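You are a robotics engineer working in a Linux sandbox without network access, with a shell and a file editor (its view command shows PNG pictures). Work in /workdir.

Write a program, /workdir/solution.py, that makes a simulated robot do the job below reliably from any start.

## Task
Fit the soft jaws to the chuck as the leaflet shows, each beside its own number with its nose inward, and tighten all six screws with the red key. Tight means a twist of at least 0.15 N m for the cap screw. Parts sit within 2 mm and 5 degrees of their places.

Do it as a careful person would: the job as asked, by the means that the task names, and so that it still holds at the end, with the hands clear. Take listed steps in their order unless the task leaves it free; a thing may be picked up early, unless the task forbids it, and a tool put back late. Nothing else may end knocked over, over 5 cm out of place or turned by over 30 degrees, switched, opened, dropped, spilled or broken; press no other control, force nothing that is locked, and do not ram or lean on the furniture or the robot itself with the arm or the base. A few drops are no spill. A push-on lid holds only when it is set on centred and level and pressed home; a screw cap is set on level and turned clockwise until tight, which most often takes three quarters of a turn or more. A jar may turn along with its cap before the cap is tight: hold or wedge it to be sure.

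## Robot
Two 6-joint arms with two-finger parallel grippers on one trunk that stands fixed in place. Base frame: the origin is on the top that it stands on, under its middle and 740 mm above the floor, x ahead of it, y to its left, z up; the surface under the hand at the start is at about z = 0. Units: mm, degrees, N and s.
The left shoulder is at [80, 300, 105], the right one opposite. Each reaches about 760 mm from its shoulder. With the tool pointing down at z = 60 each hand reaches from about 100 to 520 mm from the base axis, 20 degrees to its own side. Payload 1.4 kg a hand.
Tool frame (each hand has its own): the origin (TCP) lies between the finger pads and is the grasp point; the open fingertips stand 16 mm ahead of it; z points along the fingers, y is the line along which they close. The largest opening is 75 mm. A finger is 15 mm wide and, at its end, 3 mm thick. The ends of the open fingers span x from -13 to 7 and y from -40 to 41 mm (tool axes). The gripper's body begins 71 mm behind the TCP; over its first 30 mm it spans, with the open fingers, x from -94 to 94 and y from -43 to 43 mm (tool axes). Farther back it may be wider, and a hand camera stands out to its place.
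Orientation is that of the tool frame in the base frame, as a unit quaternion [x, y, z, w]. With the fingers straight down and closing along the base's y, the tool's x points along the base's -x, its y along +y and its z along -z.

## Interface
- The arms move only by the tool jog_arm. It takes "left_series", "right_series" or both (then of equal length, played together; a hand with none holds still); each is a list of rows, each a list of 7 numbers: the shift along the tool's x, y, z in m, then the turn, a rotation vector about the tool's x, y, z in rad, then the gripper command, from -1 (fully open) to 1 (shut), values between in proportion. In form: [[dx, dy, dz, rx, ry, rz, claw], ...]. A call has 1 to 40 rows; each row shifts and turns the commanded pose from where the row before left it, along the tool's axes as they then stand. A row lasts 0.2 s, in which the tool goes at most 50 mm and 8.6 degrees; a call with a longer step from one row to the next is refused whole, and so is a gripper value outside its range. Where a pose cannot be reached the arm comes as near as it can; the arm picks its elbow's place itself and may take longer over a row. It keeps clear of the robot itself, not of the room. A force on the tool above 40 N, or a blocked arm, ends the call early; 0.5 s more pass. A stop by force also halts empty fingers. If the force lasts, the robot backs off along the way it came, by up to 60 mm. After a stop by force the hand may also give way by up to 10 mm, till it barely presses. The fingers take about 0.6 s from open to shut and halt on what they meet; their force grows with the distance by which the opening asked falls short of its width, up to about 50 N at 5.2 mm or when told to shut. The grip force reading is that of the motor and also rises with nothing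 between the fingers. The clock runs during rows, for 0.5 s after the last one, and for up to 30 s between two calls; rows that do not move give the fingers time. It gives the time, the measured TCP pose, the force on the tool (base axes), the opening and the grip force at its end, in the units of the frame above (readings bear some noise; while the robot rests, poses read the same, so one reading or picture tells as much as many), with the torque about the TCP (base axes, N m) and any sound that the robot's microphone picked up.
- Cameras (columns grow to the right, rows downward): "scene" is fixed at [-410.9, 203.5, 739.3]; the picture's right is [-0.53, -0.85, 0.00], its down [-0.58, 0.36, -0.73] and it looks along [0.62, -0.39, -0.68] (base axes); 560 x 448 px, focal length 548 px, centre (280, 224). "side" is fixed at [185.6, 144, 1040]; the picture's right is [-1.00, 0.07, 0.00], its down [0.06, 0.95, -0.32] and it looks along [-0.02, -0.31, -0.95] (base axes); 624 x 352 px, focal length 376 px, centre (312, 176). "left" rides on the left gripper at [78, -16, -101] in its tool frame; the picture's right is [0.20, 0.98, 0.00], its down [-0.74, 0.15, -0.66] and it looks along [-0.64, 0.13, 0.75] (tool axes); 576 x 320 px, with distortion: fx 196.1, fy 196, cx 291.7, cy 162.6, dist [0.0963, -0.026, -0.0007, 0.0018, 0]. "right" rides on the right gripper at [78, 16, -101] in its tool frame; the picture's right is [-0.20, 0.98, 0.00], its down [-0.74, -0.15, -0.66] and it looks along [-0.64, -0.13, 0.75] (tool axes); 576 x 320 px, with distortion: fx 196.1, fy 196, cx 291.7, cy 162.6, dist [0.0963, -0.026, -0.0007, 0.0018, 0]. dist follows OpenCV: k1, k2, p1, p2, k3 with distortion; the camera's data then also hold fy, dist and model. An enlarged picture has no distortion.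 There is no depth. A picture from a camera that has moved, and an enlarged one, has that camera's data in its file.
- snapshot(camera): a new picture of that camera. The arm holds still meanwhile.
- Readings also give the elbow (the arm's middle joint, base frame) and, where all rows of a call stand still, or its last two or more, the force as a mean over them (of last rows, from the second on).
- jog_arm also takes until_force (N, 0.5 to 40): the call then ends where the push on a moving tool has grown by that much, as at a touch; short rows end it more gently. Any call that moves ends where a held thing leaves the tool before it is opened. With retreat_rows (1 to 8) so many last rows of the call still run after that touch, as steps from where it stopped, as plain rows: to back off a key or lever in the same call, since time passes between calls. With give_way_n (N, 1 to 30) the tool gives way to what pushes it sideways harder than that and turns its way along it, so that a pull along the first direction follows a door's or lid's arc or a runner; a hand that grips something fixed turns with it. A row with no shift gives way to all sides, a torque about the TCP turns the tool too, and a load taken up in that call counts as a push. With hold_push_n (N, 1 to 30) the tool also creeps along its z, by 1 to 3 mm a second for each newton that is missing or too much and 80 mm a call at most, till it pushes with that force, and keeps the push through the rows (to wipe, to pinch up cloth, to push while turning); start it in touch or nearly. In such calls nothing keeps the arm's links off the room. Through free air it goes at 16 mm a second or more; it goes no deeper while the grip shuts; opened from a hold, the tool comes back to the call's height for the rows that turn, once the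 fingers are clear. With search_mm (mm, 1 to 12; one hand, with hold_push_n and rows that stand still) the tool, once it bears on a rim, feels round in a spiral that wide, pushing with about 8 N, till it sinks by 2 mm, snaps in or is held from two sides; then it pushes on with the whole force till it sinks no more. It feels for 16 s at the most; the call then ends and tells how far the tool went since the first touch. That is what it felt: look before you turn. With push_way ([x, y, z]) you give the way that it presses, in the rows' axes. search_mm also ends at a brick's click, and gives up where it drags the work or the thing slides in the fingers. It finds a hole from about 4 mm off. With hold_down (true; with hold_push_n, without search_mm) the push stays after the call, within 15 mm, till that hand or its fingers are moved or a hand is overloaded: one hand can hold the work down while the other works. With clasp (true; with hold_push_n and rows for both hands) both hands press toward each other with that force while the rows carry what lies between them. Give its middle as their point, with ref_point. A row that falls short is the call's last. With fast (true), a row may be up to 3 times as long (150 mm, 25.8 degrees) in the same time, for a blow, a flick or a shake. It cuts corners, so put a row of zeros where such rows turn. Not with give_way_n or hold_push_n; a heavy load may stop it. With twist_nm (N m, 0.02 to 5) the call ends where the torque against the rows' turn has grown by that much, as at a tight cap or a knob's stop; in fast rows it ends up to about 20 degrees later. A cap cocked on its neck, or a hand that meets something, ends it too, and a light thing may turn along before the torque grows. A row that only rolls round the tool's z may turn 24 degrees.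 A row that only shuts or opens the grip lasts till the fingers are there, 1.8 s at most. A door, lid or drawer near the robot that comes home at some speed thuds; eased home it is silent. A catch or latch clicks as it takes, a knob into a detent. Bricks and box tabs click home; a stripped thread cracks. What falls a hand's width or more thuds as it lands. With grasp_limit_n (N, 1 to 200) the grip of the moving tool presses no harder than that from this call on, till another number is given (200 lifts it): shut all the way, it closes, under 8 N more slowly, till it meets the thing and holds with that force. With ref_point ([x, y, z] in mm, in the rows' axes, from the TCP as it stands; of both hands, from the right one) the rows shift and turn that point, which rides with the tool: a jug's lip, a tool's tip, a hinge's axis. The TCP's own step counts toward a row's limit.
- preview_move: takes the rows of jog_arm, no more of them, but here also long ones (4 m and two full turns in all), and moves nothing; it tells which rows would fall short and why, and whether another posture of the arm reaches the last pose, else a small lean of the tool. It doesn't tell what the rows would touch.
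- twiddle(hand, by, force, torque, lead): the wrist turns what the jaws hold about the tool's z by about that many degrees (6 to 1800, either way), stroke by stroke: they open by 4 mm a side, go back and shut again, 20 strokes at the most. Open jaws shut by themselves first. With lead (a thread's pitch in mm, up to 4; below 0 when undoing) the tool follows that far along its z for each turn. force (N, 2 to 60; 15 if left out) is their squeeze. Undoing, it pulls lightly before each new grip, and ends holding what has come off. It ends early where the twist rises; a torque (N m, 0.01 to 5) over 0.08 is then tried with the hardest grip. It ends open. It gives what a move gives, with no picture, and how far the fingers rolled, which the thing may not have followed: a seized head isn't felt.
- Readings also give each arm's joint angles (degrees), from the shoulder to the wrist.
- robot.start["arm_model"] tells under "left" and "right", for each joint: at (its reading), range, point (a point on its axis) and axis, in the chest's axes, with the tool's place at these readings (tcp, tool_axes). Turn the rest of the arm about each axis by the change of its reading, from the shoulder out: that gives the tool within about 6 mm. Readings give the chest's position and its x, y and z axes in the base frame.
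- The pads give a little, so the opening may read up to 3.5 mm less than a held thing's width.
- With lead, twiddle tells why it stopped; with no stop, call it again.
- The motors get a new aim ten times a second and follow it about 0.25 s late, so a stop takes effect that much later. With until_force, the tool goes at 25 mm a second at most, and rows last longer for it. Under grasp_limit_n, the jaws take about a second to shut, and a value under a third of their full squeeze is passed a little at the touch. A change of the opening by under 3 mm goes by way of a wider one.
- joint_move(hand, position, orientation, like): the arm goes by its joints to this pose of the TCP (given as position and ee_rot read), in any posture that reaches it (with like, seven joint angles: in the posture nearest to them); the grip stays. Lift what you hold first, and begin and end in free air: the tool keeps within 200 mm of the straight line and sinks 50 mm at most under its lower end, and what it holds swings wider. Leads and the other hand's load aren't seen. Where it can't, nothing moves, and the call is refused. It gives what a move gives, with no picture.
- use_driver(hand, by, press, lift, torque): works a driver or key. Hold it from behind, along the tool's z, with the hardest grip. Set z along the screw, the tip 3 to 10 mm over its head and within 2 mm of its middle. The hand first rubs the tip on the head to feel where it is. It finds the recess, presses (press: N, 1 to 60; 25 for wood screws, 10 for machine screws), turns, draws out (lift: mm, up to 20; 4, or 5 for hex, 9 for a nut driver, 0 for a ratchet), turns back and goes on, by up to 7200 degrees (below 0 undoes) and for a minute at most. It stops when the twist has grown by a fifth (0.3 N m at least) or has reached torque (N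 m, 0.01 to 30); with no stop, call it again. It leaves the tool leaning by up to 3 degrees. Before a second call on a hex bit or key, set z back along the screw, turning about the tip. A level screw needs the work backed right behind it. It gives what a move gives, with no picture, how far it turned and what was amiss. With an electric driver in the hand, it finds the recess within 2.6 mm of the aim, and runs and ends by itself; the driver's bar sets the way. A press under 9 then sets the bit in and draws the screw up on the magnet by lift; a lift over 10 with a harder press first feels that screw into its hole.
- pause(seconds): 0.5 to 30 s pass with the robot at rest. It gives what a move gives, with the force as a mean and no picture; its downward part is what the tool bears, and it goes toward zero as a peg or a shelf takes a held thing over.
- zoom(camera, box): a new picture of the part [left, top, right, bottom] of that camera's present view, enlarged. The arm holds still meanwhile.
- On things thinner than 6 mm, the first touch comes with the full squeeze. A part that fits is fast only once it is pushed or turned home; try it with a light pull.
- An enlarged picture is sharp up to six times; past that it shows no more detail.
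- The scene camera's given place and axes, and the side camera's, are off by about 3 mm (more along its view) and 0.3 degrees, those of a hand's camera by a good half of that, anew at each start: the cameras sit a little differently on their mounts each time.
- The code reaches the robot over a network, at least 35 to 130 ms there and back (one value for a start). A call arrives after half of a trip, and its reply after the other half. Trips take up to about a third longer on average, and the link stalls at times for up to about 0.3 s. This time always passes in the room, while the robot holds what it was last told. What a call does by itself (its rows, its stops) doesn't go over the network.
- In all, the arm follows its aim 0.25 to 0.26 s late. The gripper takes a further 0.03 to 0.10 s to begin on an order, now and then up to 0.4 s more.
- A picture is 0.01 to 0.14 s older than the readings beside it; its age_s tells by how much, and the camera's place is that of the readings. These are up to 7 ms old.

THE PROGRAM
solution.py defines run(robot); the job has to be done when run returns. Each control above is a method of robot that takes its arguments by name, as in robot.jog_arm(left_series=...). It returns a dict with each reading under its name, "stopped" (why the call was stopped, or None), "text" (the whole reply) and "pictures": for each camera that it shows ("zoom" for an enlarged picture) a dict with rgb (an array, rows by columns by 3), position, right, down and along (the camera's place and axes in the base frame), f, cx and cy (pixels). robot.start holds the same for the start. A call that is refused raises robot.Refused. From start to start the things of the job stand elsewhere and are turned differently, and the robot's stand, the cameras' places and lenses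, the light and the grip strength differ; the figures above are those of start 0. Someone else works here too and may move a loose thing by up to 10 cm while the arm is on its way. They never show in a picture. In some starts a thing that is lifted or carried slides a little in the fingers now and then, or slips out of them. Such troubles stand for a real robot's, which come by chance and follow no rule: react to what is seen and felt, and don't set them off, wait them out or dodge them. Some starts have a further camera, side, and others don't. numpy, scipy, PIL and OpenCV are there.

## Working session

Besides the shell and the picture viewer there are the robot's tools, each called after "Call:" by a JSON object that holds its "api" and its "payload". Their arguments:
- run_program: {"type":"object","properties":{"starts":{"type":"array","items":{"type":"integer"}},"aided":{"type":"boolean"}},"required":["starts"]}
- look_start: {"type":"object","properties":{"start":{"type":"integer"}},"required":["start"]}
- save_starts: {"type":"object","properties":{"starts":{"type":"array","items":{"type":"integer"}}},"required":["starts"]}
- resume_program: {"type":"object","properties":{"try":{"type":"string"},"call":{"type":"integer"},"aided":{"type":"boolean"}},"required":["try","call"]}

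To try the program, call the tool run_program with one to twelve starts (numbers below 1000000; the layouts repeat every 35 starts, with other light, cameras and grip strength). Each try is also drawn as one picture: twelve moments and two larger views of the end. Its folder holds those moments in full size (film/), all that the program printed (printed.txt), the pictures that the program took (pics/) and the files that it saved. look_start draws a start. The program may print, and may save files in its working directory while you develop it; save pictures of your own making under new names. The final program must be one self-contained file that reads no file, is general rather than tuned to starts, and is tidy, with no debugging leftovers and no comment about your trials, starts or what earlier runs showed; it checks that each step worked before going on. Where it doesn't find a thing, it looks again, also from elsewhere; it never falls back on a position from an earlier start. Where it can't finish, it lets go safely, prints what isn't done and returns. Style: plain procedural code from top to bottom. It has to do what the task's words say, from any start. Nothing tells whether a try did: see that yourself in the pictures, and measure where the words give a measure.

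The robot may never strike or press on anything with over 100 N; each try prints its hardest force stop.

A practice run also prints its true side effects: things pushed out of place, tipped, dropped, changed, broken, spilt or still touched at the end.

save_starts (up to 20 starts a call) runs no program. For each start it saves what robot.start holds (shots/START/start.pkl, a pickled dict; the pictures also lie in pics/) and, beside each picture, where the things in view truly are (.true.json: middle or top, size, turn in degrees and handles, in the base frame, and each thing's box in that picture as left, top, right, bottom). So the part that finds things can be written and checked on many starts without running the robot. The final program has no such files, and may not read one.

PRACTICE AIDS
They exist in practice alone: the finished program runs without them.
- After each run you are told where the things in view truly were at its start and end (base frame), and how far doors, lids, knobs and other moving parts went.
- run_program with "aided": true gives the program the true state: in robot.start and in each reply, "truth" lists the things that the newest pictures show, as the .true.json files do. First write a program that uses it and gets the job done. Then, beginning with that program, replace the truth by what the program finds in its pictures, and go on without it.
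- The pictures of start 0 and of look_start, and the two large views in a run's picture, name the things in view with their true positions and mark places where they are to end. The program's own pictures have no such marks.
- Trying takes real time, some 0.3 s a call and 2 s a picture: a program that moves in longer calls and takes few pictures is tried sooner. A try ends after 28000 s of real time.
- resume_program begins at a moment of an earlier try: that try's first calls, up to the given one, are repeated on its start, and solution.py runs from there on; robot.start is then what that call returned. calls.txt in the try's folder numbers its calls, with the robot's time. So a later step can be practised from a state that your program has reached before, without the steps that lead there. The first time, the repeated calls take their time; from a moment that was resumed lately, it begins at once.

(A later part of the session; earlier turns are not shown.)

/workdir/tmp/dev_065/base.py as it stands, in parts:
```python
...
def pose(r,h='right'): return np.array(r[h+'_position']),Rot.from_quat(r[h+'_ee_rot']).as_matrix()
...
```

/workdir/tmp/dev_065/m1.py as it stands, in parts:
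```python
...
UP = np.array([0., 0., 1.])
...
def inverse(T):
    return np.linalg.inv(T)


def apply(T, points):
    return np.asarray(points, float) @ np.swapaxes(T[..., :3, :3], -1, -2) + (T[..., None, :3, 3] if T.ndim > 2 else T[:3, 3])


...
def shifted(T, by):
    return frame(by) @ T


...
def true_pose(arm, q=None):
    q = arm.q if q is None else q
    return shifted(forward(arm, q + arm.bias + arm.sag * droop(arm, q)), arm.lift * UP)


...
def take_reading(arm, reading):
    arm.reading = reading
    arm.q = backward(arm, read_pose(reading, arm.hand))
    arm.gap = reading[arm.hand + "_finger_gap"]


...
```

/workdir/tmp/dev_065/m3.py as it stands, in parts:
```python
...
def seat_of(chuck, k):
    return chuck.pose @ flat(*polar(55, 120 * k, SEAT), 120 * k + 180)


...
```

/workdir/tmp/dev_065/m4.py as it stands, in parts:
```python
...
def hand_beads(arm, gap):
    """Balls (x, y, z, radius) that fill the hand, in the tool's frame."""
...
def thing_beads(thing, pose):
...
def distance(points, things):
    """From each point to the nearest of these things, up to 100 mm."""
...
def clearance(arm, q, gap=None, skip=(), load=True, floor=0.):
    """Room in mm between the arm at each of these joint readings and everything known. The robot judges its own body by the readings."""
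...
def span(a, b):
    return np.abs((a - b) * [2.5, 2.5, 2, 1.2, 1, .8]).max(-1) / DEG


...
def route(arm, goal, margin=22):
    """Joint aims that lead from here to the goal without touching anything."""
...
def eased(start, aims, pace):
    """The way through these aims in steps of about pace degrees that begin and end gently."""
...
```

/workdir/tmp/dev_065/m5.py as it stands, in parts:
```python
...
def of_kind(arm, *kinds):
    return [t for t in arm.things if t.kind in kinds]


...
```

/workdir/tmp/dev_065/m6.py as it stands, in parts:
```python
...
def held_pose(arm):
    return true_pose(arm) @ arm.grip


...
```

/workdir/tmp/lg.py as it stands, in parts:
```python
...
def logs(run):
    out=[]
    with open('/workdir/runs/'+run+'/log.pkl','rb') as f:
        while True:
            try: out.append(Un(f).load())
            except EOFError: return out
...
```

View /workdir/runs/065_start61/film.png

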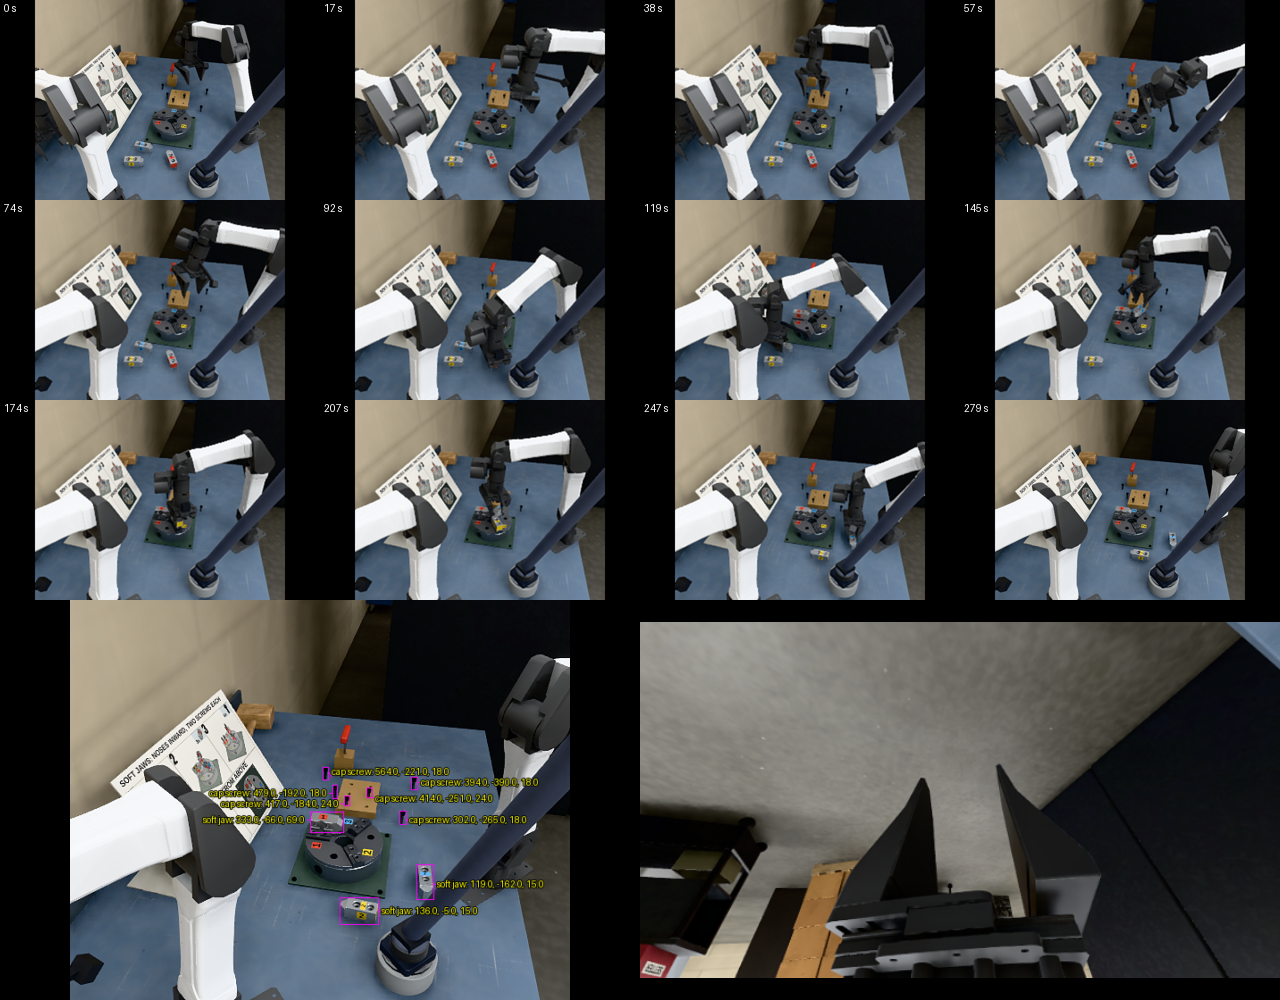

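```bash
cd /workdir/tmp; cat lg.py tr.py ck.py | cut -c1-220; python tr.py 065_start61 78 100 | cut -c1-200
```

```text
from fake import *
import sys
from rec import Un
def logs(run):
    out=[]
    with open('/workdir/runs/'+run+'/log.pkl','rb') as f:
        while True:
            try: out.append(Un(f).load())
            except EOFError: return out
def unpack(e):
    p=Bag(**vars(e['pic'])); p.rgb=np.ascontiguousarray(cv2.imdecode(p.rgb,1)[...,::-1]); p.hidden=cv2.imdecode(p.hidden,0); p.blurs={}; return p
def show(sel,cols=3):
    mont([draw(unpack(e),[(e['pose'],e['outline'])] if e['outline'] is not None else [],text='%d %s %.2f'%(e['call'],e['tag'],e.get('share',0)),gamma=.75) for e in sel],'/workdir/tmp/a.jpg',cols,min(576,1750//cols))
if __name__=='__main__':
    # usage: lg.py RUN "cond on c (call), t (tag), s (share)" cols
    sel=[e for e in logs(sys.argv[1]) if eval(sys.argv[2],dict(c=e['call'],t=e['tag'],s=e.get('share',0)))]
    print(len(sel)); show(sel[:20],int(sys.argv[3]) if len(sys.argv)>3 else 3)
import sys,re
s=open('/workdir/runs/%s/trace.txt'%sys.argv[1]).read(); a,b=int(sys.argv[2]),int(sys.argv[3]); hand=sys.argv[4] if len(sys.argv)>4 else 'right'
for blk in re.split(r'^#',s,flags=re.M)[1:]:
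    n=int(blk.split()[0])
    if a<=n<=b and ' zoom ' not in blk[:20]:
        g=lambda k:(re.search(r'^%s_%s: (.*)'%(hand,k),blk,re.M) or [0,''])[1]
        print(blk.split('\n')[0].replace('jog_arm ','').replace(hand+'_series','n'),g('position'),g('joint angles'),g('ft_force'),g('finger_gap'),*[l[:90] for l in blk.split('\n')[1:] if re.search('stopped|short|reach',l
from lg import *
from rec import *
def ck(name):
    n,arms_,st=Un(open('/workdir/runs/%s.pkl'%name,'rb')).load(); return arms_[0],st['job']
def who(A,q,gap=46,skip=()):
    out={}; all_=list(A.things)
    for t in all_:
        if any(t is s for s in skip): continue
        out[t.kind+str(len(out))]=round(float(min(distance(apply(true_pose(A,q),hand_beads(A,gap)[:,:3]),[t])-hand_beads(A,gap)[:,3]).min() if 0 else (distance(apply(true_pose(A,q),hand_beads(A,gap)[:,:3]),[t])-hand_bead
    o=arm_as_thing(A.other)
    for k,s in enumerate(o.solids): out['other%d'%k]=round(float((distance(apply(true_pose(A,q),hand_beads(A,gap)[:,:3]),[Bag(pose=o.pose,solids=[s])])-hand_beads(A,gap)[:,3]).min()))
    return {k:v for k,v in out.items() if v<60}
78 {'n': 1} [316.8, -28.5, 90.0] [46.6, 23.2, 0.0, 83.6, 63.4, 89.4, -2.3] [-0.3, -0.7, -1.5] 25.7
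79 {'n': 2} [317.3, -28.2, 90.1] [46.6, 23.2, 0.0, 83.6, 63.2, 89.5, -2.2] [-0.2, -0.5, 0.6] 41.8
80 {'n': 5} [317.0, -29.9, 125.4] [46.4, 23.0, 0.0, 75.8, 71.2, 89.4, -2.3] [0.7, 0.3, 0.1] 41.8
83 {'n': 2} [317.3, -30.1, 125.4] [46.4, 23.0, 0.0, 75.8, 71.2, 89.4, -2.3] [0.5, -0.7, -0.2] 45.8
84 {'n': 8} [245.1, 100.0, 83.4] [64.6, 39.8, 0.0, 59.4, 70.8, 92.8, 16.2] [0.2, 0.5, -0.6] 45.8
86 {'n': 3} [243.1, 103.5, 60.8] [65.2, 40.6, 0.0, 63.1, 66.7, 93.4, 17.5] [1.0, 1.9, 1.1] 45.8
87 {'n': 4} [243.5, 100.9, 38.1] [65.0, 40.6, 0.0, 68.4, 61.6, 93.4, 17.5] [1.0, 0.1, 0.2] 45.8
88 {'n': 3} [243.1, 101.5, 29.9] [65.0, 40.6, 0.0, 70.2, 59.5, 93.4, 17.6] [-0.6, -0.9, -0.3] 45.8
89 {'n': 2} [243.2, 100.8, 30.1] [65.0, 40.5, 0.0, 70.3, 59.6, 93.4, 17.6] [0.0, 0.4, 2.1] 25.7
90 {'n': 6} [243.5, 100.3, 73.2] [65.0, 40.2, 0.0, 61.1, 69.3, 93.4, 17.5] [0.6, 1.4, -0.8] 25.7
92 {'n': 23} [287.3, -118.4, 110.1] [35.0, 3.0, 0.0, 103.9, 74.9, 98.0, 106.2] [1.5, -0.1, -0.1] 25.7
95 {'n': 3} [287.1, -116.4, 95.8] [34.3, 2.3, 0.0, 108.1, 70.0, 96.3, 105.3] [1.1, 0.9, -0.4] 25.7
96 {'n': 7} [288.0, -115.1, 94.9] [34.4, 2.5, 0.0, 108.1, 69.7, 96.3, 105.6] [-0.1, 0.4, -1.0] 25.7
97 {'n': 7} [288.2, -116.1, 94.6] [34.1, 2.5, 0.0, 108.2, 69.7, 96.2, 105.0] [1.4, -0.3, -0.8] 25.7
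98 {'n': 7} [289.0, -115.8, 95.6] [34.2, 2.7, 0.0, 107.7, 70.0, 96.4, 105.1] [1.0, 1.1, -0.7] 25.7
99 {'n': 7} [288.6, -115.9, 87.3] [34.2, 2.7, 0.0, 109.6, 67.9, 96.4, 105.2] [1.1, 1.1, 4.6] 25.7
100 {'n': 12} [288.7, -116.7, 87.2] [34.0, 2.6, 0.0, 109.7, 67.9, 96.2, 105.4] [-0.2, -1.8, 1.9] 25.7
```

```bash
cd /workdir/tmp; python lg.py 065_start61 "80<=c<=104" 3
```

```text
7
```

View /workdir/tmp/a.jpg

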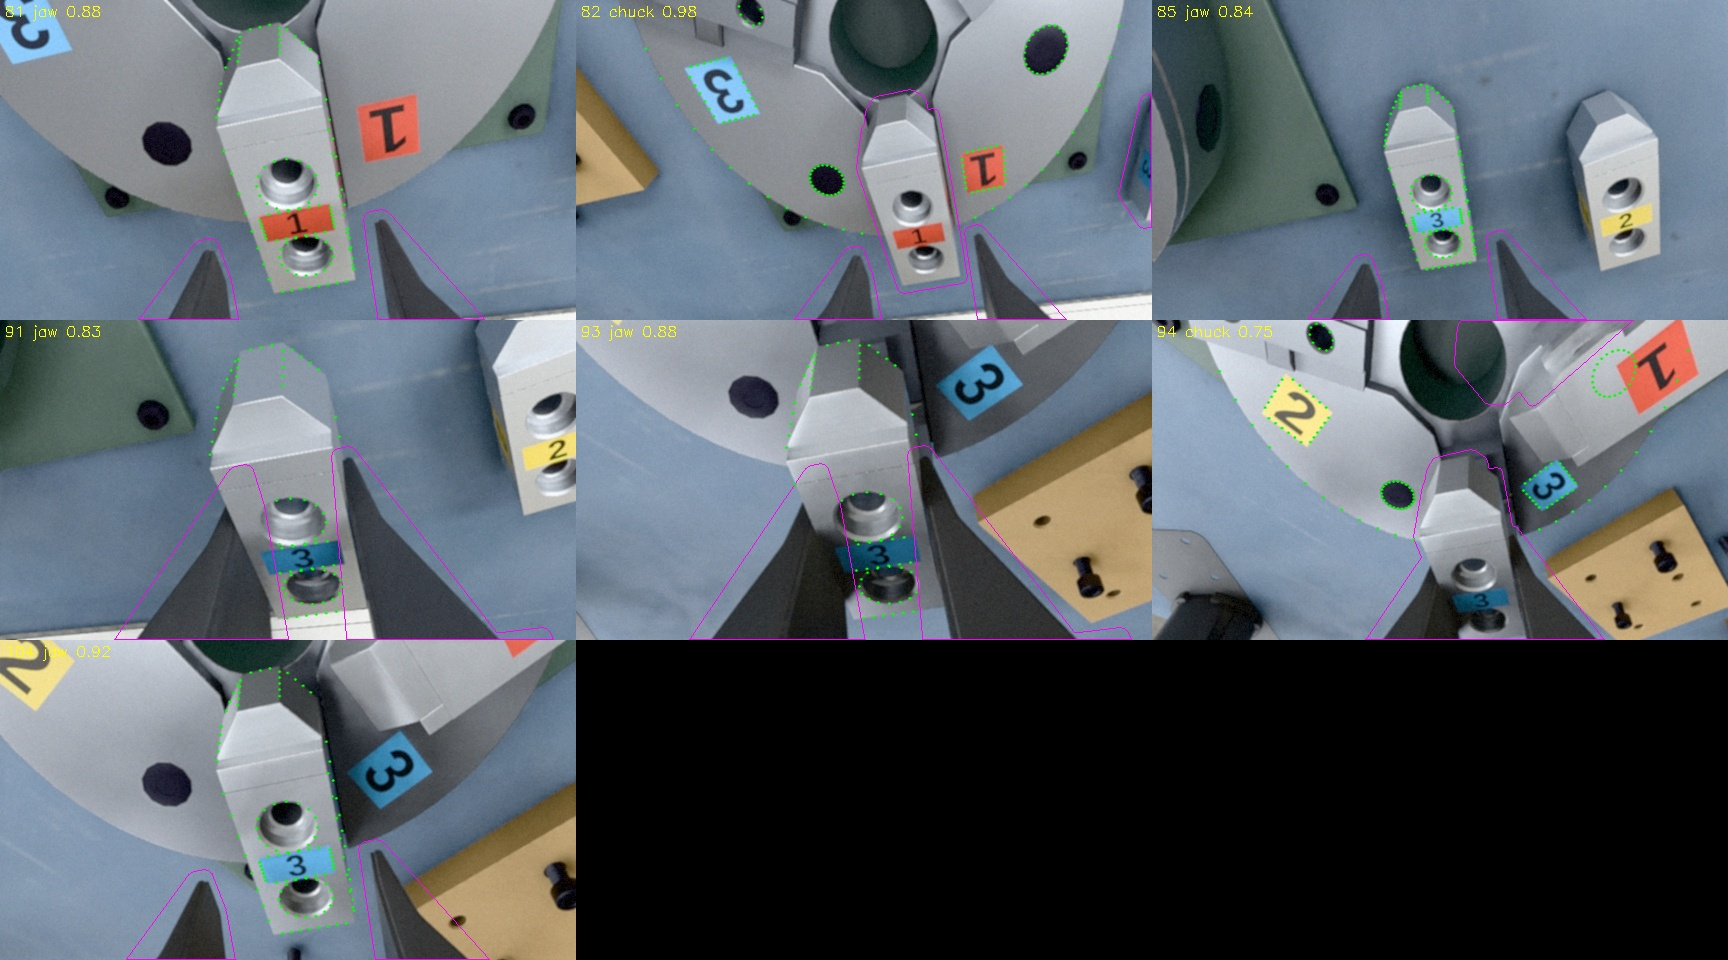

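```bash
cd /workdir/tmp; cat > h1.py <<'E'
from ck import *
import re
def joints(run,n):
    s=open('/workdir/runs/%s/trace.txt'%run).read()
    for blk in re.split(r'^#',s,flags=re.M)[1:]:
        if int(blk.split()[0])==n:
            g=lambda k:eval(re.search(r'^right_%s: (.*)'%k,blk,re.M)[1])
            return {'right_position':g('position'),'right_ee_rot':g('ee_rot'),'right_finger_gap':g('finger_gap')}
E
head -c 1500 ../runs/065_start61/calls.txt | tail -c 700; grep -n "^92\b\|^ *92[ :.]" ../runs/065_start61/calls.txt | cut -c1-600; ls ../runs/065_start61 | head -30
```

```text
3.9 s zoom
52 74.0 s zoom
53 74.2 s zoom
54 75.4 s zoom
55 75.6 s zoom
56 76.7 s zoom
57 76.9 s zoom
58 77.0 s zoom
59 80.5 s jog_arm
60 80.6 s zoom
61 80.7 s zoom
62 82.1 s jog_arm
63 86.7 s jog_arm
64 86.8 s zoom
65 88.1 s jog_arm
66 89.5 s jog_arm
67 90.8 s jog_arm
68 92.0 s jog_arm
69 93.8 s jog_arm
70 93.9 s zoom
71 98.9 s jog_arm
72 99.0 s zoom
73 99.2 s zoom
74 100.4 s jog_arm
75 102.4 s jog_arm
76 104.4 s jog_arm
77 107.4 s jog_arm
78 108.3 s jog_arm
79 109.5 s jog_arm
80 111.3 s jog_arm
81 111.4 s zoom
82 111.9 s zoom
83 113.3 s jog_arm
84 115.6 s jog_arm
85 115.7 s zoom
86 117.1 s jog_arm
87 118.5 s jog_arm
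88 119.7 s jog_arm
89 121.5 s jog_arm
90 123.3 s jog_arm
91 123.4 s zoom
9292:92 128.7 s jog_arm
calls.txt
dbg.txt
film
film.png
log.pkl
pics
printed.txt
s0.pkl
s1.pkl
s10.pkl
s11.pkl
s12.pkl
s13.pkl
s14.pkl
s15.pkl
s16.pkl
s17.pkl
s18.pkl
s19.pkl
s2.pkl
s20.pkl
s21.pkl
s22.pkl
s23.pkl
s24.pkl
s3.pkl
s4.pkl
s5.pkl
s6.pkl
s7.pkl
```

```bash
cd /workdir/tmp; cat >> h1.py <<'E'
def replay(run,step,c0,c1,hold=None,victim=0,seeds=4):
    A,job=ck('%s/s%d'%(run,step))
    take_reading(A,joints(run,c1)); goal=A.q.copy()
    take_reading(A,joints(run,c0)); A.aim=A.q.copy()
    J={j.number:j for j in of_kind(A,'jaw')}
    if hold is not None:
        A.held=J[hold]; A.grip=inverse(true_pose(A,goal))@shifted(seat_of(job.chuck,hold),25*UP)
    print('floor',A.floor,'ends',clearance(A,np.array([A.q,goal]),floor=A.floor), 'span',span(A.q,goal))
    for seed in range(seeds):
        A.dice=np.random.default_rng(seed)
        r=route(A,goal); P=eased(A.aim,r,9 if A.held else 12)
        beads=hand_beads(A,A.gap)
        if A.held: beads=np.vstack([beads,thing_beads(A.held,A.grip)])
        d=(distance(apply(true_pose(A,P),beads[:,:3]),[J[victim]])-beads[:,3])
        print(len(r),len(P),d.min(1).round(0),d.argmin(1)[d.min(1).argmin()],len(beads))
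        if seed==0: print(true_pose(A,P)[:,:3,3].round(0).T)
    print(J[victim].pose[:3,3])
if __name__=='__main__':
    replay('065_start61',1,90,92,2)
    replay('065_start61',1,83,84,None,seeds=1)
E
python h1.py; python tr.py 065_start51 137 147 | cut -c1-200;  ls ../runs/065_start61/film
```

```text
floor 60.0 ends [-11.79  20.02] span 93.03458678722647
2 15 [64. 64. 46. 25. 13. -1.  3.  8. 13. 22. 33. 43. 36. 25. 20.] 84 90
[[ 242.  251.  261.  271.  279.  286.  292.  297.  300.  302.  303.  303.  298.  288.  283.]
 [  86.   70.   49.   29.    8.  -13.  -35.  -56.  -79. -101. -124. -137. -132. -125. -121.]
 [  72.   80.   88.   96.  104.  110.  115.  120.  124.  126.  128.  129.  123.  112.  107.]]
2 15 [64. 64. 58. 42. 35. 31. 35. 37. 44. 44. 38. 32. 26. 20. 20.] 87 90
2 14 [64. 64. 49. 28. 17.  3. -3.  1.  6. 13. 22. 26. 22. 20.] 84 90
2 15 [64. 64. 52. 31. 19.  8. -3. -0.  4. 10. 19. 28. 35. 28. 20.] 84 90
[309.74 -31.66  62.  ]
floor 60.0 ends [15.91  0.72] span 45.556006176303484
2 8 [21. 34. 31. 20. 35. 58. 64. 64.] 2 84
[[302. 293. 292. 284. 273. 259. 246. 238.]
 [-31. -26. -20.   8.  36.  63.  84.  94.]
 [131. 144. 141. 128. 114.  98.  85.  78.]]
[309.74 -31.66  62.  ]
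138 {'n': 2} [384.5, -111.9, 125.3] [29.2, 17.6, 0.0, 83.4, 63.3, 85.6, -9.4] [0.2, -0.6, -0.3] 45.9
139 {'n': 9} [299.3, 10.9, 80.3] [51.9, 37.8, 0.0, 64.4, 77.3, 89.1, 1.3] [-0.6, 0.1, 0.0] 45.9
141 {'n': 3} [295.6, 10.9, 56.2] [52.4, 38.2, 0.0, 69.3, 72.7, 89.5, 2.0] [-0.5, -0.7, 0.5] 45.9
142 {'n': 4} [296.1, 10.1, 35.7] [52.1, 39.0, 0.0, 72.6, 68.9, 89.2, 2.0] [-0.6, 1.8, 0.9] 45.9
143 {'n': 3} [295.7, 10.0, 27.1] [52.2, 39.3, 0.0, 74.2, 67.1, 89.2, 2.0] [-0.9, -0.6, 1.1] 45.9
144 {'n': 2} [295.9, 9.9, 26.1] [52.2, 39.3, 0.0, 74.4, 66.9, 89.2, 1.8] [-0.2, -0.3, -0.3] 25.8
145 {'n': 6} [296.5, 10.3, 68.2] [52.1, 38.5, 0.0, 66.0, 76.0, 89.2, 1.7] [-1.2, -0.9, -2.7] 25.8
147 {'n': 26} [367.4, -196.4, 110.3] [10.8, 12.1, 0.0, 94.5, 75.1, 89.8, 91.6] [1.4, 0.5, -0.1] 25.8
00_0s.png
01_17s.png
02_38s.png
03_57s.png
04_74s.png
05_92s.png
06_119s.png
07_145s.png
08_174s.png
09_207s.png
10_247s.png
11_279s.png
```

```bash
cd /workdir/runs; sed -n 318,345p 065_start52/dbg.txt | cut -c1-150; sed -n 482,490p 065_start52/dbg.txt | cut -c1-150; grep -n SOUND 065_start*/dbg.txt | cut -c1-150 | head -20; cd ../tmp; python tr.py 065_start52 452 480 | cut -c1-170
```

```text
== step 9 call 451 at 672 s cpu 95 sim 583
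key hover 0.0 65.0 0.8916666666666667 107 [10.52  2.65 -0.51  0.04 -1.69  0.18] [1.04 0.16 0.14 0.1  0.25 0.15]
grasp key 17.3 54.1
      key 0.91 69 [-1.32  0.63  1.46 -0.39  0.45  0.03] gap 17.3
      key 0.29 21 [ 9.6  -4.49 -0.24 -1.95 -5.09 -0.46] gap 17.1
in hand 0.7 86 [-7.17 -4.36  7.17 -2.42  7.63  1.5 ] gap 17.1
      key 0.54 44 [-1.52 -1.7   0.32 -0.74 -0.28 -1.7 ] gap 17.1
in hand 0.99 82 [-43.47   4.8   -4.74   2.49  23.2   -0.27] gap 17.1
swivel 2.0 35.0 65.84718505936422
      key 0.21 15 [ 9.36 -3.12 -0.47 -0.8  -5.49 -0.32] gap 17.1
in hand 0.69 76 [-8.64 -3.7   6.99 -1.56  7.5  -0.85] gap 17.1
      key 0.56 52 [-1.54 -1.81  0.29 -1.15 -0.19 -0.54] gap 17.1
swivel 2.0 35.0 42.32444412794933
      key 0.36 37 [-11.31   2.36  -0.87   0.17   7.08   1.73] gap 17.1
in hand 0.65 79 [-9.9  -2.4  -1.36 -1.55  7.42 -0.68] gap 17.1
      key 0.53 50 [-1.91 -1.8   0.25 -1.19 -0.11 -0.49] gap 17.1
in hand 0.76 62 [-43.39   4.78  -4.81   2.37  23.03   0.48] gap 17.1
swivel 2.0 35.0 65.43711970756156
plan strokes 120 9.976819315451536
      key 0.83 65 [ 0.65 -1.85 -0.29 -1.37 -0.63  0.67] gap 17.1
      jaw 0.0 0 [0. 0. 0.]
   entry 0 60 [ 0.11 -1.25 -3.69] -60
      crept [-0.72  0.05 -0.36] 64.8
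      key 0.99 75 [ 0.13 -0.36  0.17  0.   -1.51  0.1 ] gap 17.1
   reseated 24 [-3.38  0.12  0.25] 33.5
   stroke 80 [-0.73  1.3  -2.54] 0 0.09 False
      key 0.94 76 [-0.67  0.    0.18 -0.08  0.14 -0.11] gap 17.1
      jaw 0.96 50 [ 0.61 -0.39 -0.53]
plan strokes 120 11.10999917692984
      key 0.96 77 [-0.37  0.05 -0.06  0.05  0.1   0.08] gap 17.3
      jaw 0.16 10 [-2.92  0.83  2.97]
   entry 0 60 [ -6.35   9.79 -11.25] -60
      key 0.97 78 [-0.2   0.02 -0.01  0.    0.04 -0.  ] gap 17.3
      jaw 0.12 8 [-3.93  0.67  3.34]
   entry 1 60 [ -5.93  10.23 -10.93] -60
      key 0.97 77 [-0.09 -0.01 -0.03  0.    0.04 -0.02] gap 17.3
      jaw 0.08 5 [-2.62  0.19  1.34]
452 {'n': 2} [314.9, -233.8, 135.3] [13.0, 7.7, 0.0, 94.0, 79.0, 93.0, 21.3] [0.2, -0.2, 0.8] 43.5
453 {'n': 19} [642.6, -433.6, 158.8] [-4.5, 36.3, 0.0, 70.1, 15.2, 127.6, 22.8] [-1.2, 0.3, 0.9] 43.5
455 {'n': 6} [663.8, -450.8, 129.4] [-6.4, 42.5, 0.0, 66.4, 11.9, 125.3, 21.2] [0.2, -0.1, 0.2] 43.5
456 {'n': 7} [683.0, -469.3, 108.6] [-8.1, 49.1, 0.0, 59.9, 11.2, 123.7, 20.1] [-2.3, 0.2, 0.4] 43.5
457 {'n': 2} [684.7, -469.6, 109.6] [-8.1, 49.4, 0.0, 59.2, 11.3, 123.8, 20.1] [0.0, 0.3, 0.8] 17.3
458 {'n': 11} [683.2, -468.8, 157.8] [-8.1, 50.2, 0.0, 45.8, 25.1, 123.4, 20.5] [-2.4, 0.4, -1.4] 17.3
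461 {'n': 23} [421.4, -301.9, 205.5] [-8.7, -22.2, 0.0, 125.5, 14.4, 69.6, -7.1] [0.9, 0.1, -0.8] 17.1
462 {'n': 8} [419.8, -301.7, 162.3] [-8.7, -22.2, 0.0, 135.9, 3.1, 69.4, -7.5] [0.2, -0.3, 0.2] 17.1
463 {'n': 3} [412.6, -303.7, 163.3] [-9.4, -24.1, 0.0, 137.0, 3.9, 69.0, -7.7] [1.2, 0.0, 0.1] 17.1
464 {'n': 3, 'grasp_limit_n': 10} [411.7, -303.9, 163.3] [-9.7, -24.2, 0.0, 137.0, 4.0, 68.5, -7.8] [0.4, 0.5, -1.1] 17.8
465 {'n': 9} [396.0, -308.1, 161.9] [-4.5, -6.7, 0.0, 106.2, 47.5, 80.1, -13.9] [-0.4, -0.6, -1.8] 17.8
466 {'n': 3, 'grasp_limit_n': 200} [395.9, -308.5, 161.9] [-4.6, -6.7, 0.0, 106.2, 47.5, 80.1, -13.9] [0.7, -0.4, -1.4] 17.1
467 {'n': 5} [418.2, -303.3, 163.1] [-3.2, -2.3, 0.0, 102.0, 46.7, 81.0, -12.3] [-1.3, 0.2, -1.0] 17.1
468 {'n': 6} [417.2, -303.2, 207.2] [-3.2, -0.7, 0.0, 90.2, 57.2, 81.0, -12.3] [-0.5, -0.6, -1.0] 17.1
475 {'n': 12} [418.6, -302.4, 208.2] [-8.7, -23.4, 0.0, 126.2, 14.0, 69.8, -7.5] [1.1, 0.0, 0.7] 17.1
476 {'n': 8} [420.0, -302.8, 162.5] [-9.1, -22.1, 0.0, 135.8, 3.1, 69.1, -7.7] [-0.1, 0.1, -0.6] 17.1
477 {'n': 3} [411.8, -304.3, 163.5] [-9.8, -24.2, 0.0, 137.0, 3.9, 68.3, -8.1] [1.2, -0.4, 0.6] 17.1
478 {'n': 3, 'grasp_limit_n': 10} [411.8, -304.9, 163.3] [-9.9, -24.2, 0.0, 137.0, 3.9, 68.3, -8.0] [0.1, 0.9, 0.2] 17.8
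479 {'n': 9} [395.6, -308.9, 162.5] [-4.9, -6.9, 0.0, 106.3, 47.4, 79.5, -14.0] [-0.5, 0.5, -1.8] 17.8
480 {'n': 3, 'grasp_limit_n': 200} [395.7, -308.7, 162.5] [-4.7, -6.9, 0.0, 106.3, 47.4, 79.9, -13.9] [0.2, 0.4, -1.0] 17.1
```

```bash
cd /workdir/tmp; python lg.py 065_start52 "454<=c<=515" 4
```

```text
65
```

View /workdir/tmp/a.jpg

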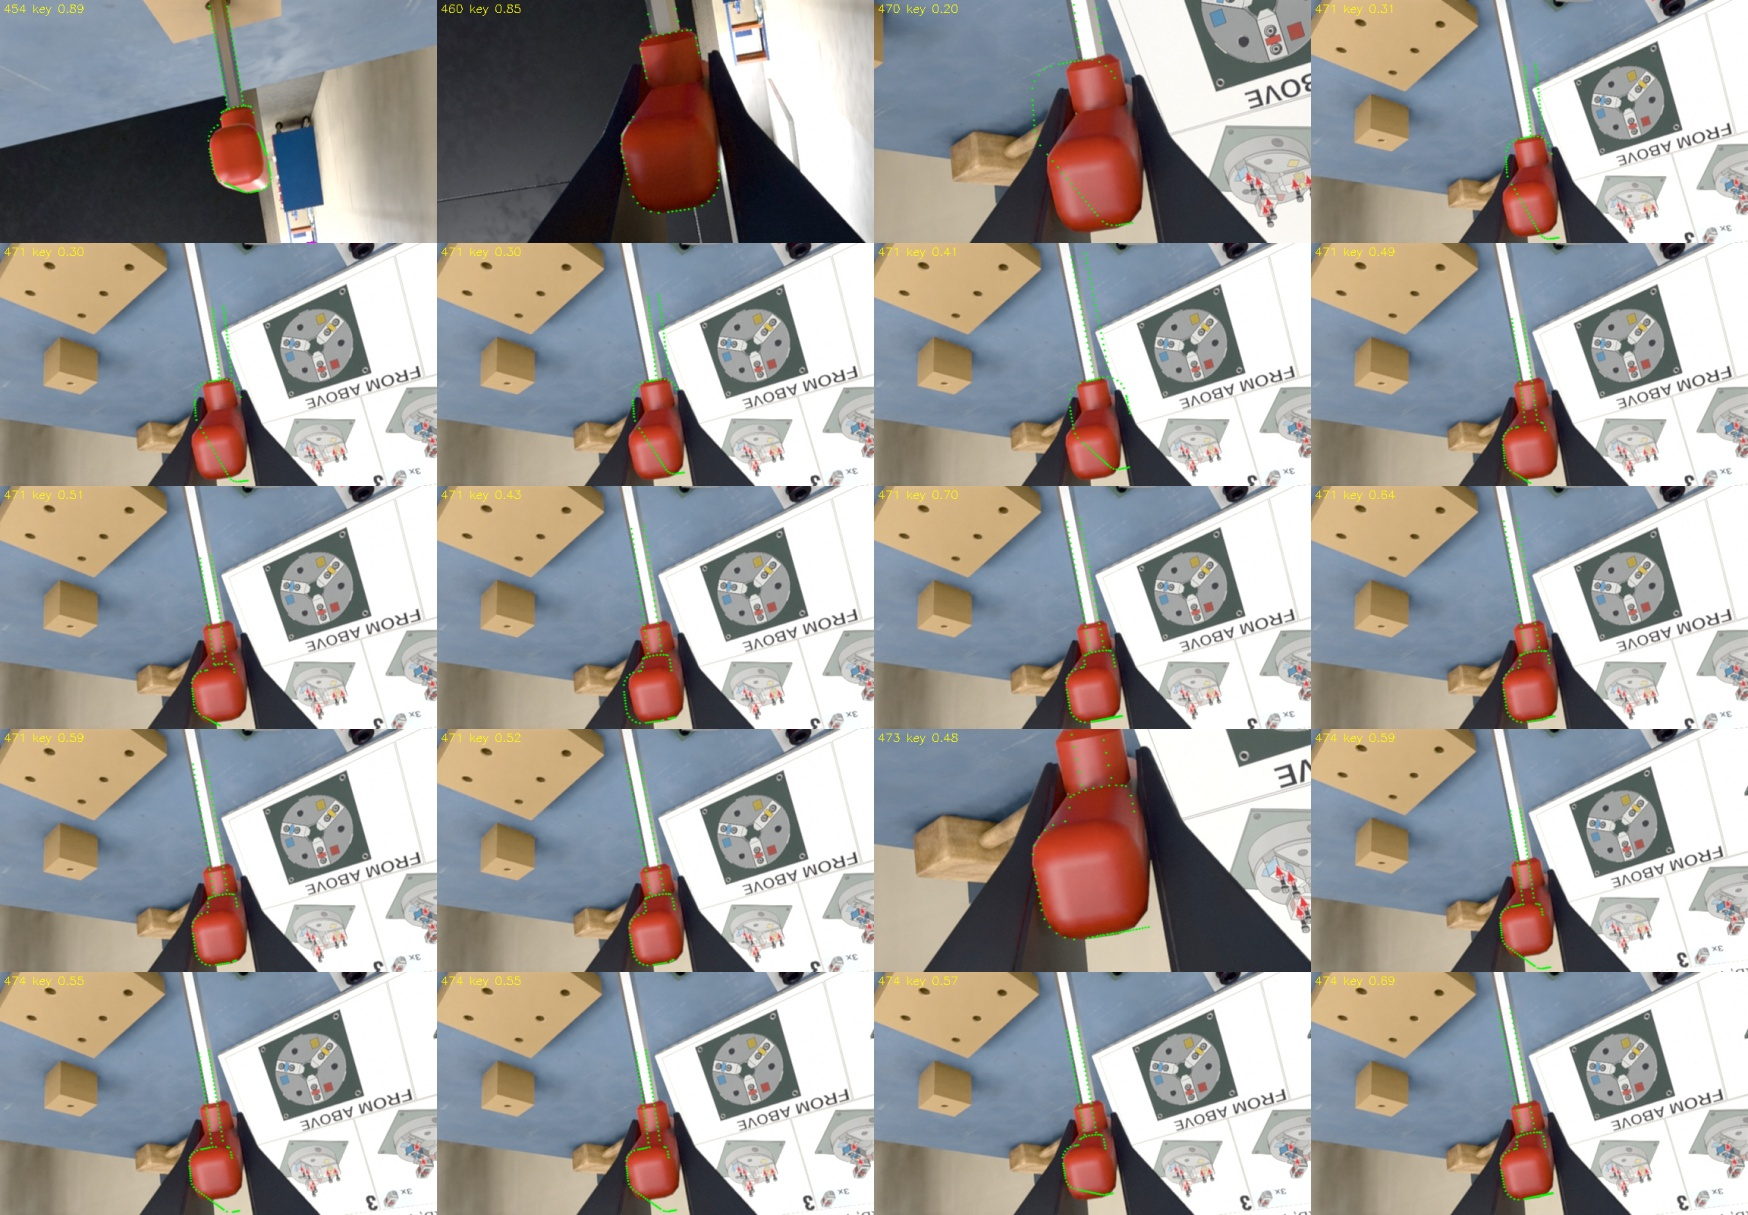

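```bash
cd /workdir/tmp; cat > h2.py <<'E'
from h1 import *
run='065_start52'
A,job=ck(run+'/s9')
key=of_kind(A,'key')[0]
L=[e for e in logs(run) if e['call']==460][0]
take_reading(A,joints(run,461)); goal=A.q.copy()
take_reading(A,joints(run,458)); A.aim=A.q.copy()
A.held=key; A.grip=inverse(true_pose(A))@L['pose']
print('ends',clearance(A,np.array([A.q,goal]),floor=A.floor), span(A.q,goal))
J={j.number:j for j in of_kind(A,'jaw')}
for seed in range(4):
    A.dice=np.random.default_rng(seed)
    r=route(A,goal); P=eased(A.aim,r,9)
    beads=np.vstack([hand_beads(A,A.gap),thing_beads(A.held,A.grip)])
    d=(distance(apply(true_pose(A,P),beads[:,:3]),of_kind(A,'jaw','screw'))-beads[:,3])
    print(len(r),len(P),d.min(1).round(0))
for c in range(461,469):
    take_reading(A,joints(run,c)); T=held_pose(A); print(c,(inverse(J[2].pose)@T)[:3,3],(inverse(J[2].pose)@T)[:3,2])
E
python h2.py; python lg.py 065_start52 "c in (451,450,449,448) or c==471 and s>.69" 2; cp a.jpg b.jpg; ls ../runs/065_start52/film; grep "^4[567][0-9] " ../runs/065_start52/calls.txt | tr '\n' ';' | cut -c1-700
```

```text
ends [-0.98 19.55] 181.26821226490102
1 23 [64. 64. 64. 64. 64. 64. 64. 64. 64. 64. 64. 64. 64. 64. 64. 64. 64. 64. 56. 44. 32. 24. 20.]
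1 23 [64. 64. 64. 64. 64. 64. 64. 64. 64. 64. 64. 64. 64. 64. 64. 64. 64. 64. 56. 44. 32. 24. 20.]
1 23 [64. 64. 64. 64. 64. 64. 64. 64. 64. 64. 64. 64. 64. 64. 64. 64. 64. 64. 56. 44. 32. 24. 20.]
1 23 [64. 64. 64. 64. 64. 64. 64. 64. 64. 64. 64. 64. 64. 64. 64. 64. 64. 64. 56. 44. 32. 24. 20.]
461 [ -3.01 -23.55  46.96] [-0.01 -0.02  1.  ]
462 [ -3.43 -23.57   3.82] [ 0. -0.  1.]
463 [ -3.76 -16.31   4.86] [ 0.01 -0.    1.  ]
464 [ -3.49 -15.43   4.87] [ 0. -0.  1.]
465 [-4.44 50.12 14.13] [ 0.01 -0.51  0.86]
466 [-4.8  50.31 14.13] [ 0.01 -0.51  0.86]
467 [-5.17 27.22 15.1 ] [ 0.01 -0.51  0.86]
468 [-4.67 28.76 59.35] [ 0.01 -0.51  0.86]
3
00_0s.png
01_50s.png
02_147s.png
03_229s.png
04_444s.png
05_680s.png
06_938s.png
07_1163s.png
08_1590s.png
09_1959s.png
10_2542s.png
11_2733s.png
450 583.4 s jog_arm;451 583.5 s zoom;452 584.6 s jog_arm;453 589.2 s jog_arm;454 589.3 s zoom;455 591.1 s jog_arm;456 593.1 s jog_arm;457 594.2 s jog_arm;458 597.0 s jog_arm;459 597.0 s zoom;460 597.1 s zoom;461 602.4 s jog_arm;462 604.5 s jog_arm;463 605.8 s jog_arm;464 606.9 s jog_arm;465 609.3 s jog_arm;466 610.5 s jog_arm;467 612.0 s jog_arm;468 613.8 s jog_arm;469 613.8 s zoom;470 613.9 s zoom;471 614.1 s zoom;472 614.9 s zoom;473 615.0 s zoom;474 615.1 s zoom;475 618.9 s jog_arm;476 621.0 s jog_arm;477 622.1 s jog_arm;478 623.3 s jog_arm;479 625.7 s jog_arm;
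```

View /workdir/tmp/b.jpg

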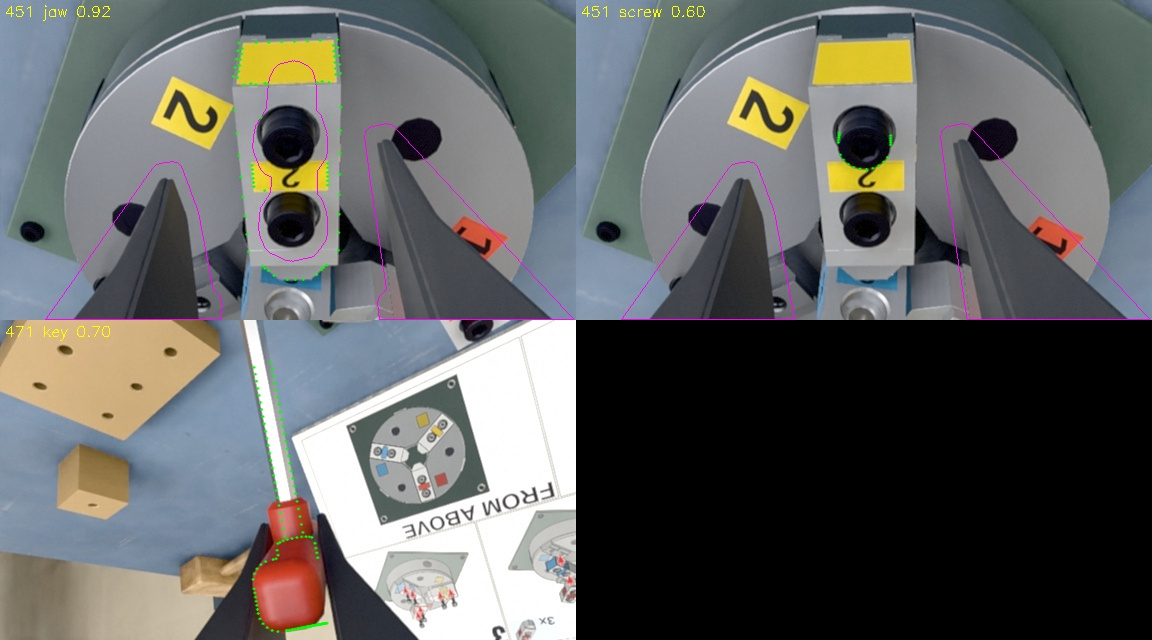

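```bash
cd /workdir/tmp; sed -n '240,317p' ../runs/065_start52/dbg.txt | grep -v "screw?\|views\|in hand\|peck\|deeper" | cut -c1-150 | head -60; python lg.py 065_start52 "290<c<=451 and t=='jaw'" 4
```

```text
pick 1.75 [ 559.99 -514.16   -0.31] [-25.34  46.42  60.25  46.08 -10.96 -19.67] angle 30 30.0
at grasp [ 1.5   0.18  1.15 -0.09 -0.04  0.04]
grasp screw 11.5 54.1
jaw 1.95 0.89 72 [-0.66 -0.73 -0.14 -0.04 -0.51 -0.23] yaw 180
   release [ -1.86  -0.63 -18.68]
   in hole 0.93 57 [ 0.54 -0.19 -1.17 -0.19  0.54 -0.03] 1.0 20 [-12.99   0.29   2.  ] 0.066819735
== step 5 call 317 at 518 s cpu 84 sim 389
pick 1.74 [ 515.24 -470.83    0.03] [-22.28  44.67  60.39  62.75 -14.39 -47.81] angle 20 30.0
at grasp [-1.3  -0.56 -1.06  0.22 -0.01 -0.13]
grasp screw 11.5 54.3
jaw 1.83 0.19 20 [-3.58 -4.89  0.72 -1.07  0.71  0.24] yaw -158
   release [ -9.89  -6.72 -19.53]
   in hole 0.21 21 [-5.68 -4.42  1.27 -0.18  1.84 -1.64] 0.0 0 [-12.72   0.72   2.28] 0.6463302
   in hole 0.24 19 [-5.63 -2.27  2.22 -2.51 -0.53  0.04] 0.3 6 [-13.3   -1.16   3.23] 0.6491161
   in hole 0.23 22 [-5.11 -1.12  6.35 -0.82  0.41  0.36] 0.0 0 [-12.15   0.31   1.88] 0.9971903
   in hole 0.22 21 [-1.61  2.93  4.08 -1.06  1.03 -1.7 ] 0.0 0 [-12.24   0.42   3.99] 1.7776799
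== step 6 call 350 at 553 s cpu 87 sim 434
pick 1.55 [ 583.61 -367.06   -0.76] [-14.73  43.22  68.09  45.54 -32.32 -50.06] angle 40 30.0
at grasp [-0.73  0.58 -0.34 -0.19 -0.17  0.  ]
grasp screw 11.5 53.9
jaw 1.86 0.24 18 [ 2.78 -3.58 -1.61  0.27 -0.73  0.09] yaw -173
   release [ -8.89  -4.86 -20.12]
   in hole 0.25 14 [ 3.15 -4.62 -2.18 -1.41 -3.47 -0.06] 0.0 0 [12.68  1.1   3.59] 0.9723871
   in hole 0.25 15 [-2.62 -3.07  2.99  1.24  1.16 -0.75] 0.0 0 [12.76 -0.99  3.13] 1.0103052
   in hole 0.3 21 [ 2.03  2.12  1.67 -3.87  4.38 -3.2 ] 0.0 0 [13.07 -0.55  3.65] 1.506074
   in hole 0.23 18 [-4.41 -5.13  4.2  -2.87  1.36 -2.38] 0.3 6 [12.58 -1.12  3.62] 1.270563
== step 7 call 386 at 593 s cpu 89 sim 488
pick 1.33 [ 595.   -456.46    0.43] [-11.74  42.24  71.05  32.08  21.81  29.42] angle 40 30.0
at grasp [ 0.67  0.59  1.55 -0.03  0.03  0.02]
grasp screw 11.5 54.1
jaw 1.94 0.93 106 [ 0.52  0.6  -0.08  0.16 -0.42 -0.16] yaw 7
   release [ -0.26   0.34 -18.18]
   in hole 0.99 75 [-0.46  0.49 -0.49 -0.05 -0.77 -0.19] 1.0 20 [12.61 -0.22  1.43] 0.1349559
== step 8 call 417 at 628 s cpu 91 sim 532
pick 0.68 [ 455.17 -310.27    7.02] [-5.32 37.27 71.98 71.79  1.56 42.46] angle 0 30.0
at grasp [ 1.05  0.17  1.28 -0.21  0.05  0.01]
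grasp screw 11.7 54.3
jaw 1.25 0.91 71 [-0.88  0.01 -0.09 -0.38 -0.04 -0.06] yaw 9
   release [ -2.43  -0.86 -19.36]
   in hole 0.92 71 [-0.65 -0.66 -0.5  -0.29 -0.55  0.32] 0.6 12 [-13.16   0.48   2.52] 0.012113778
16
```

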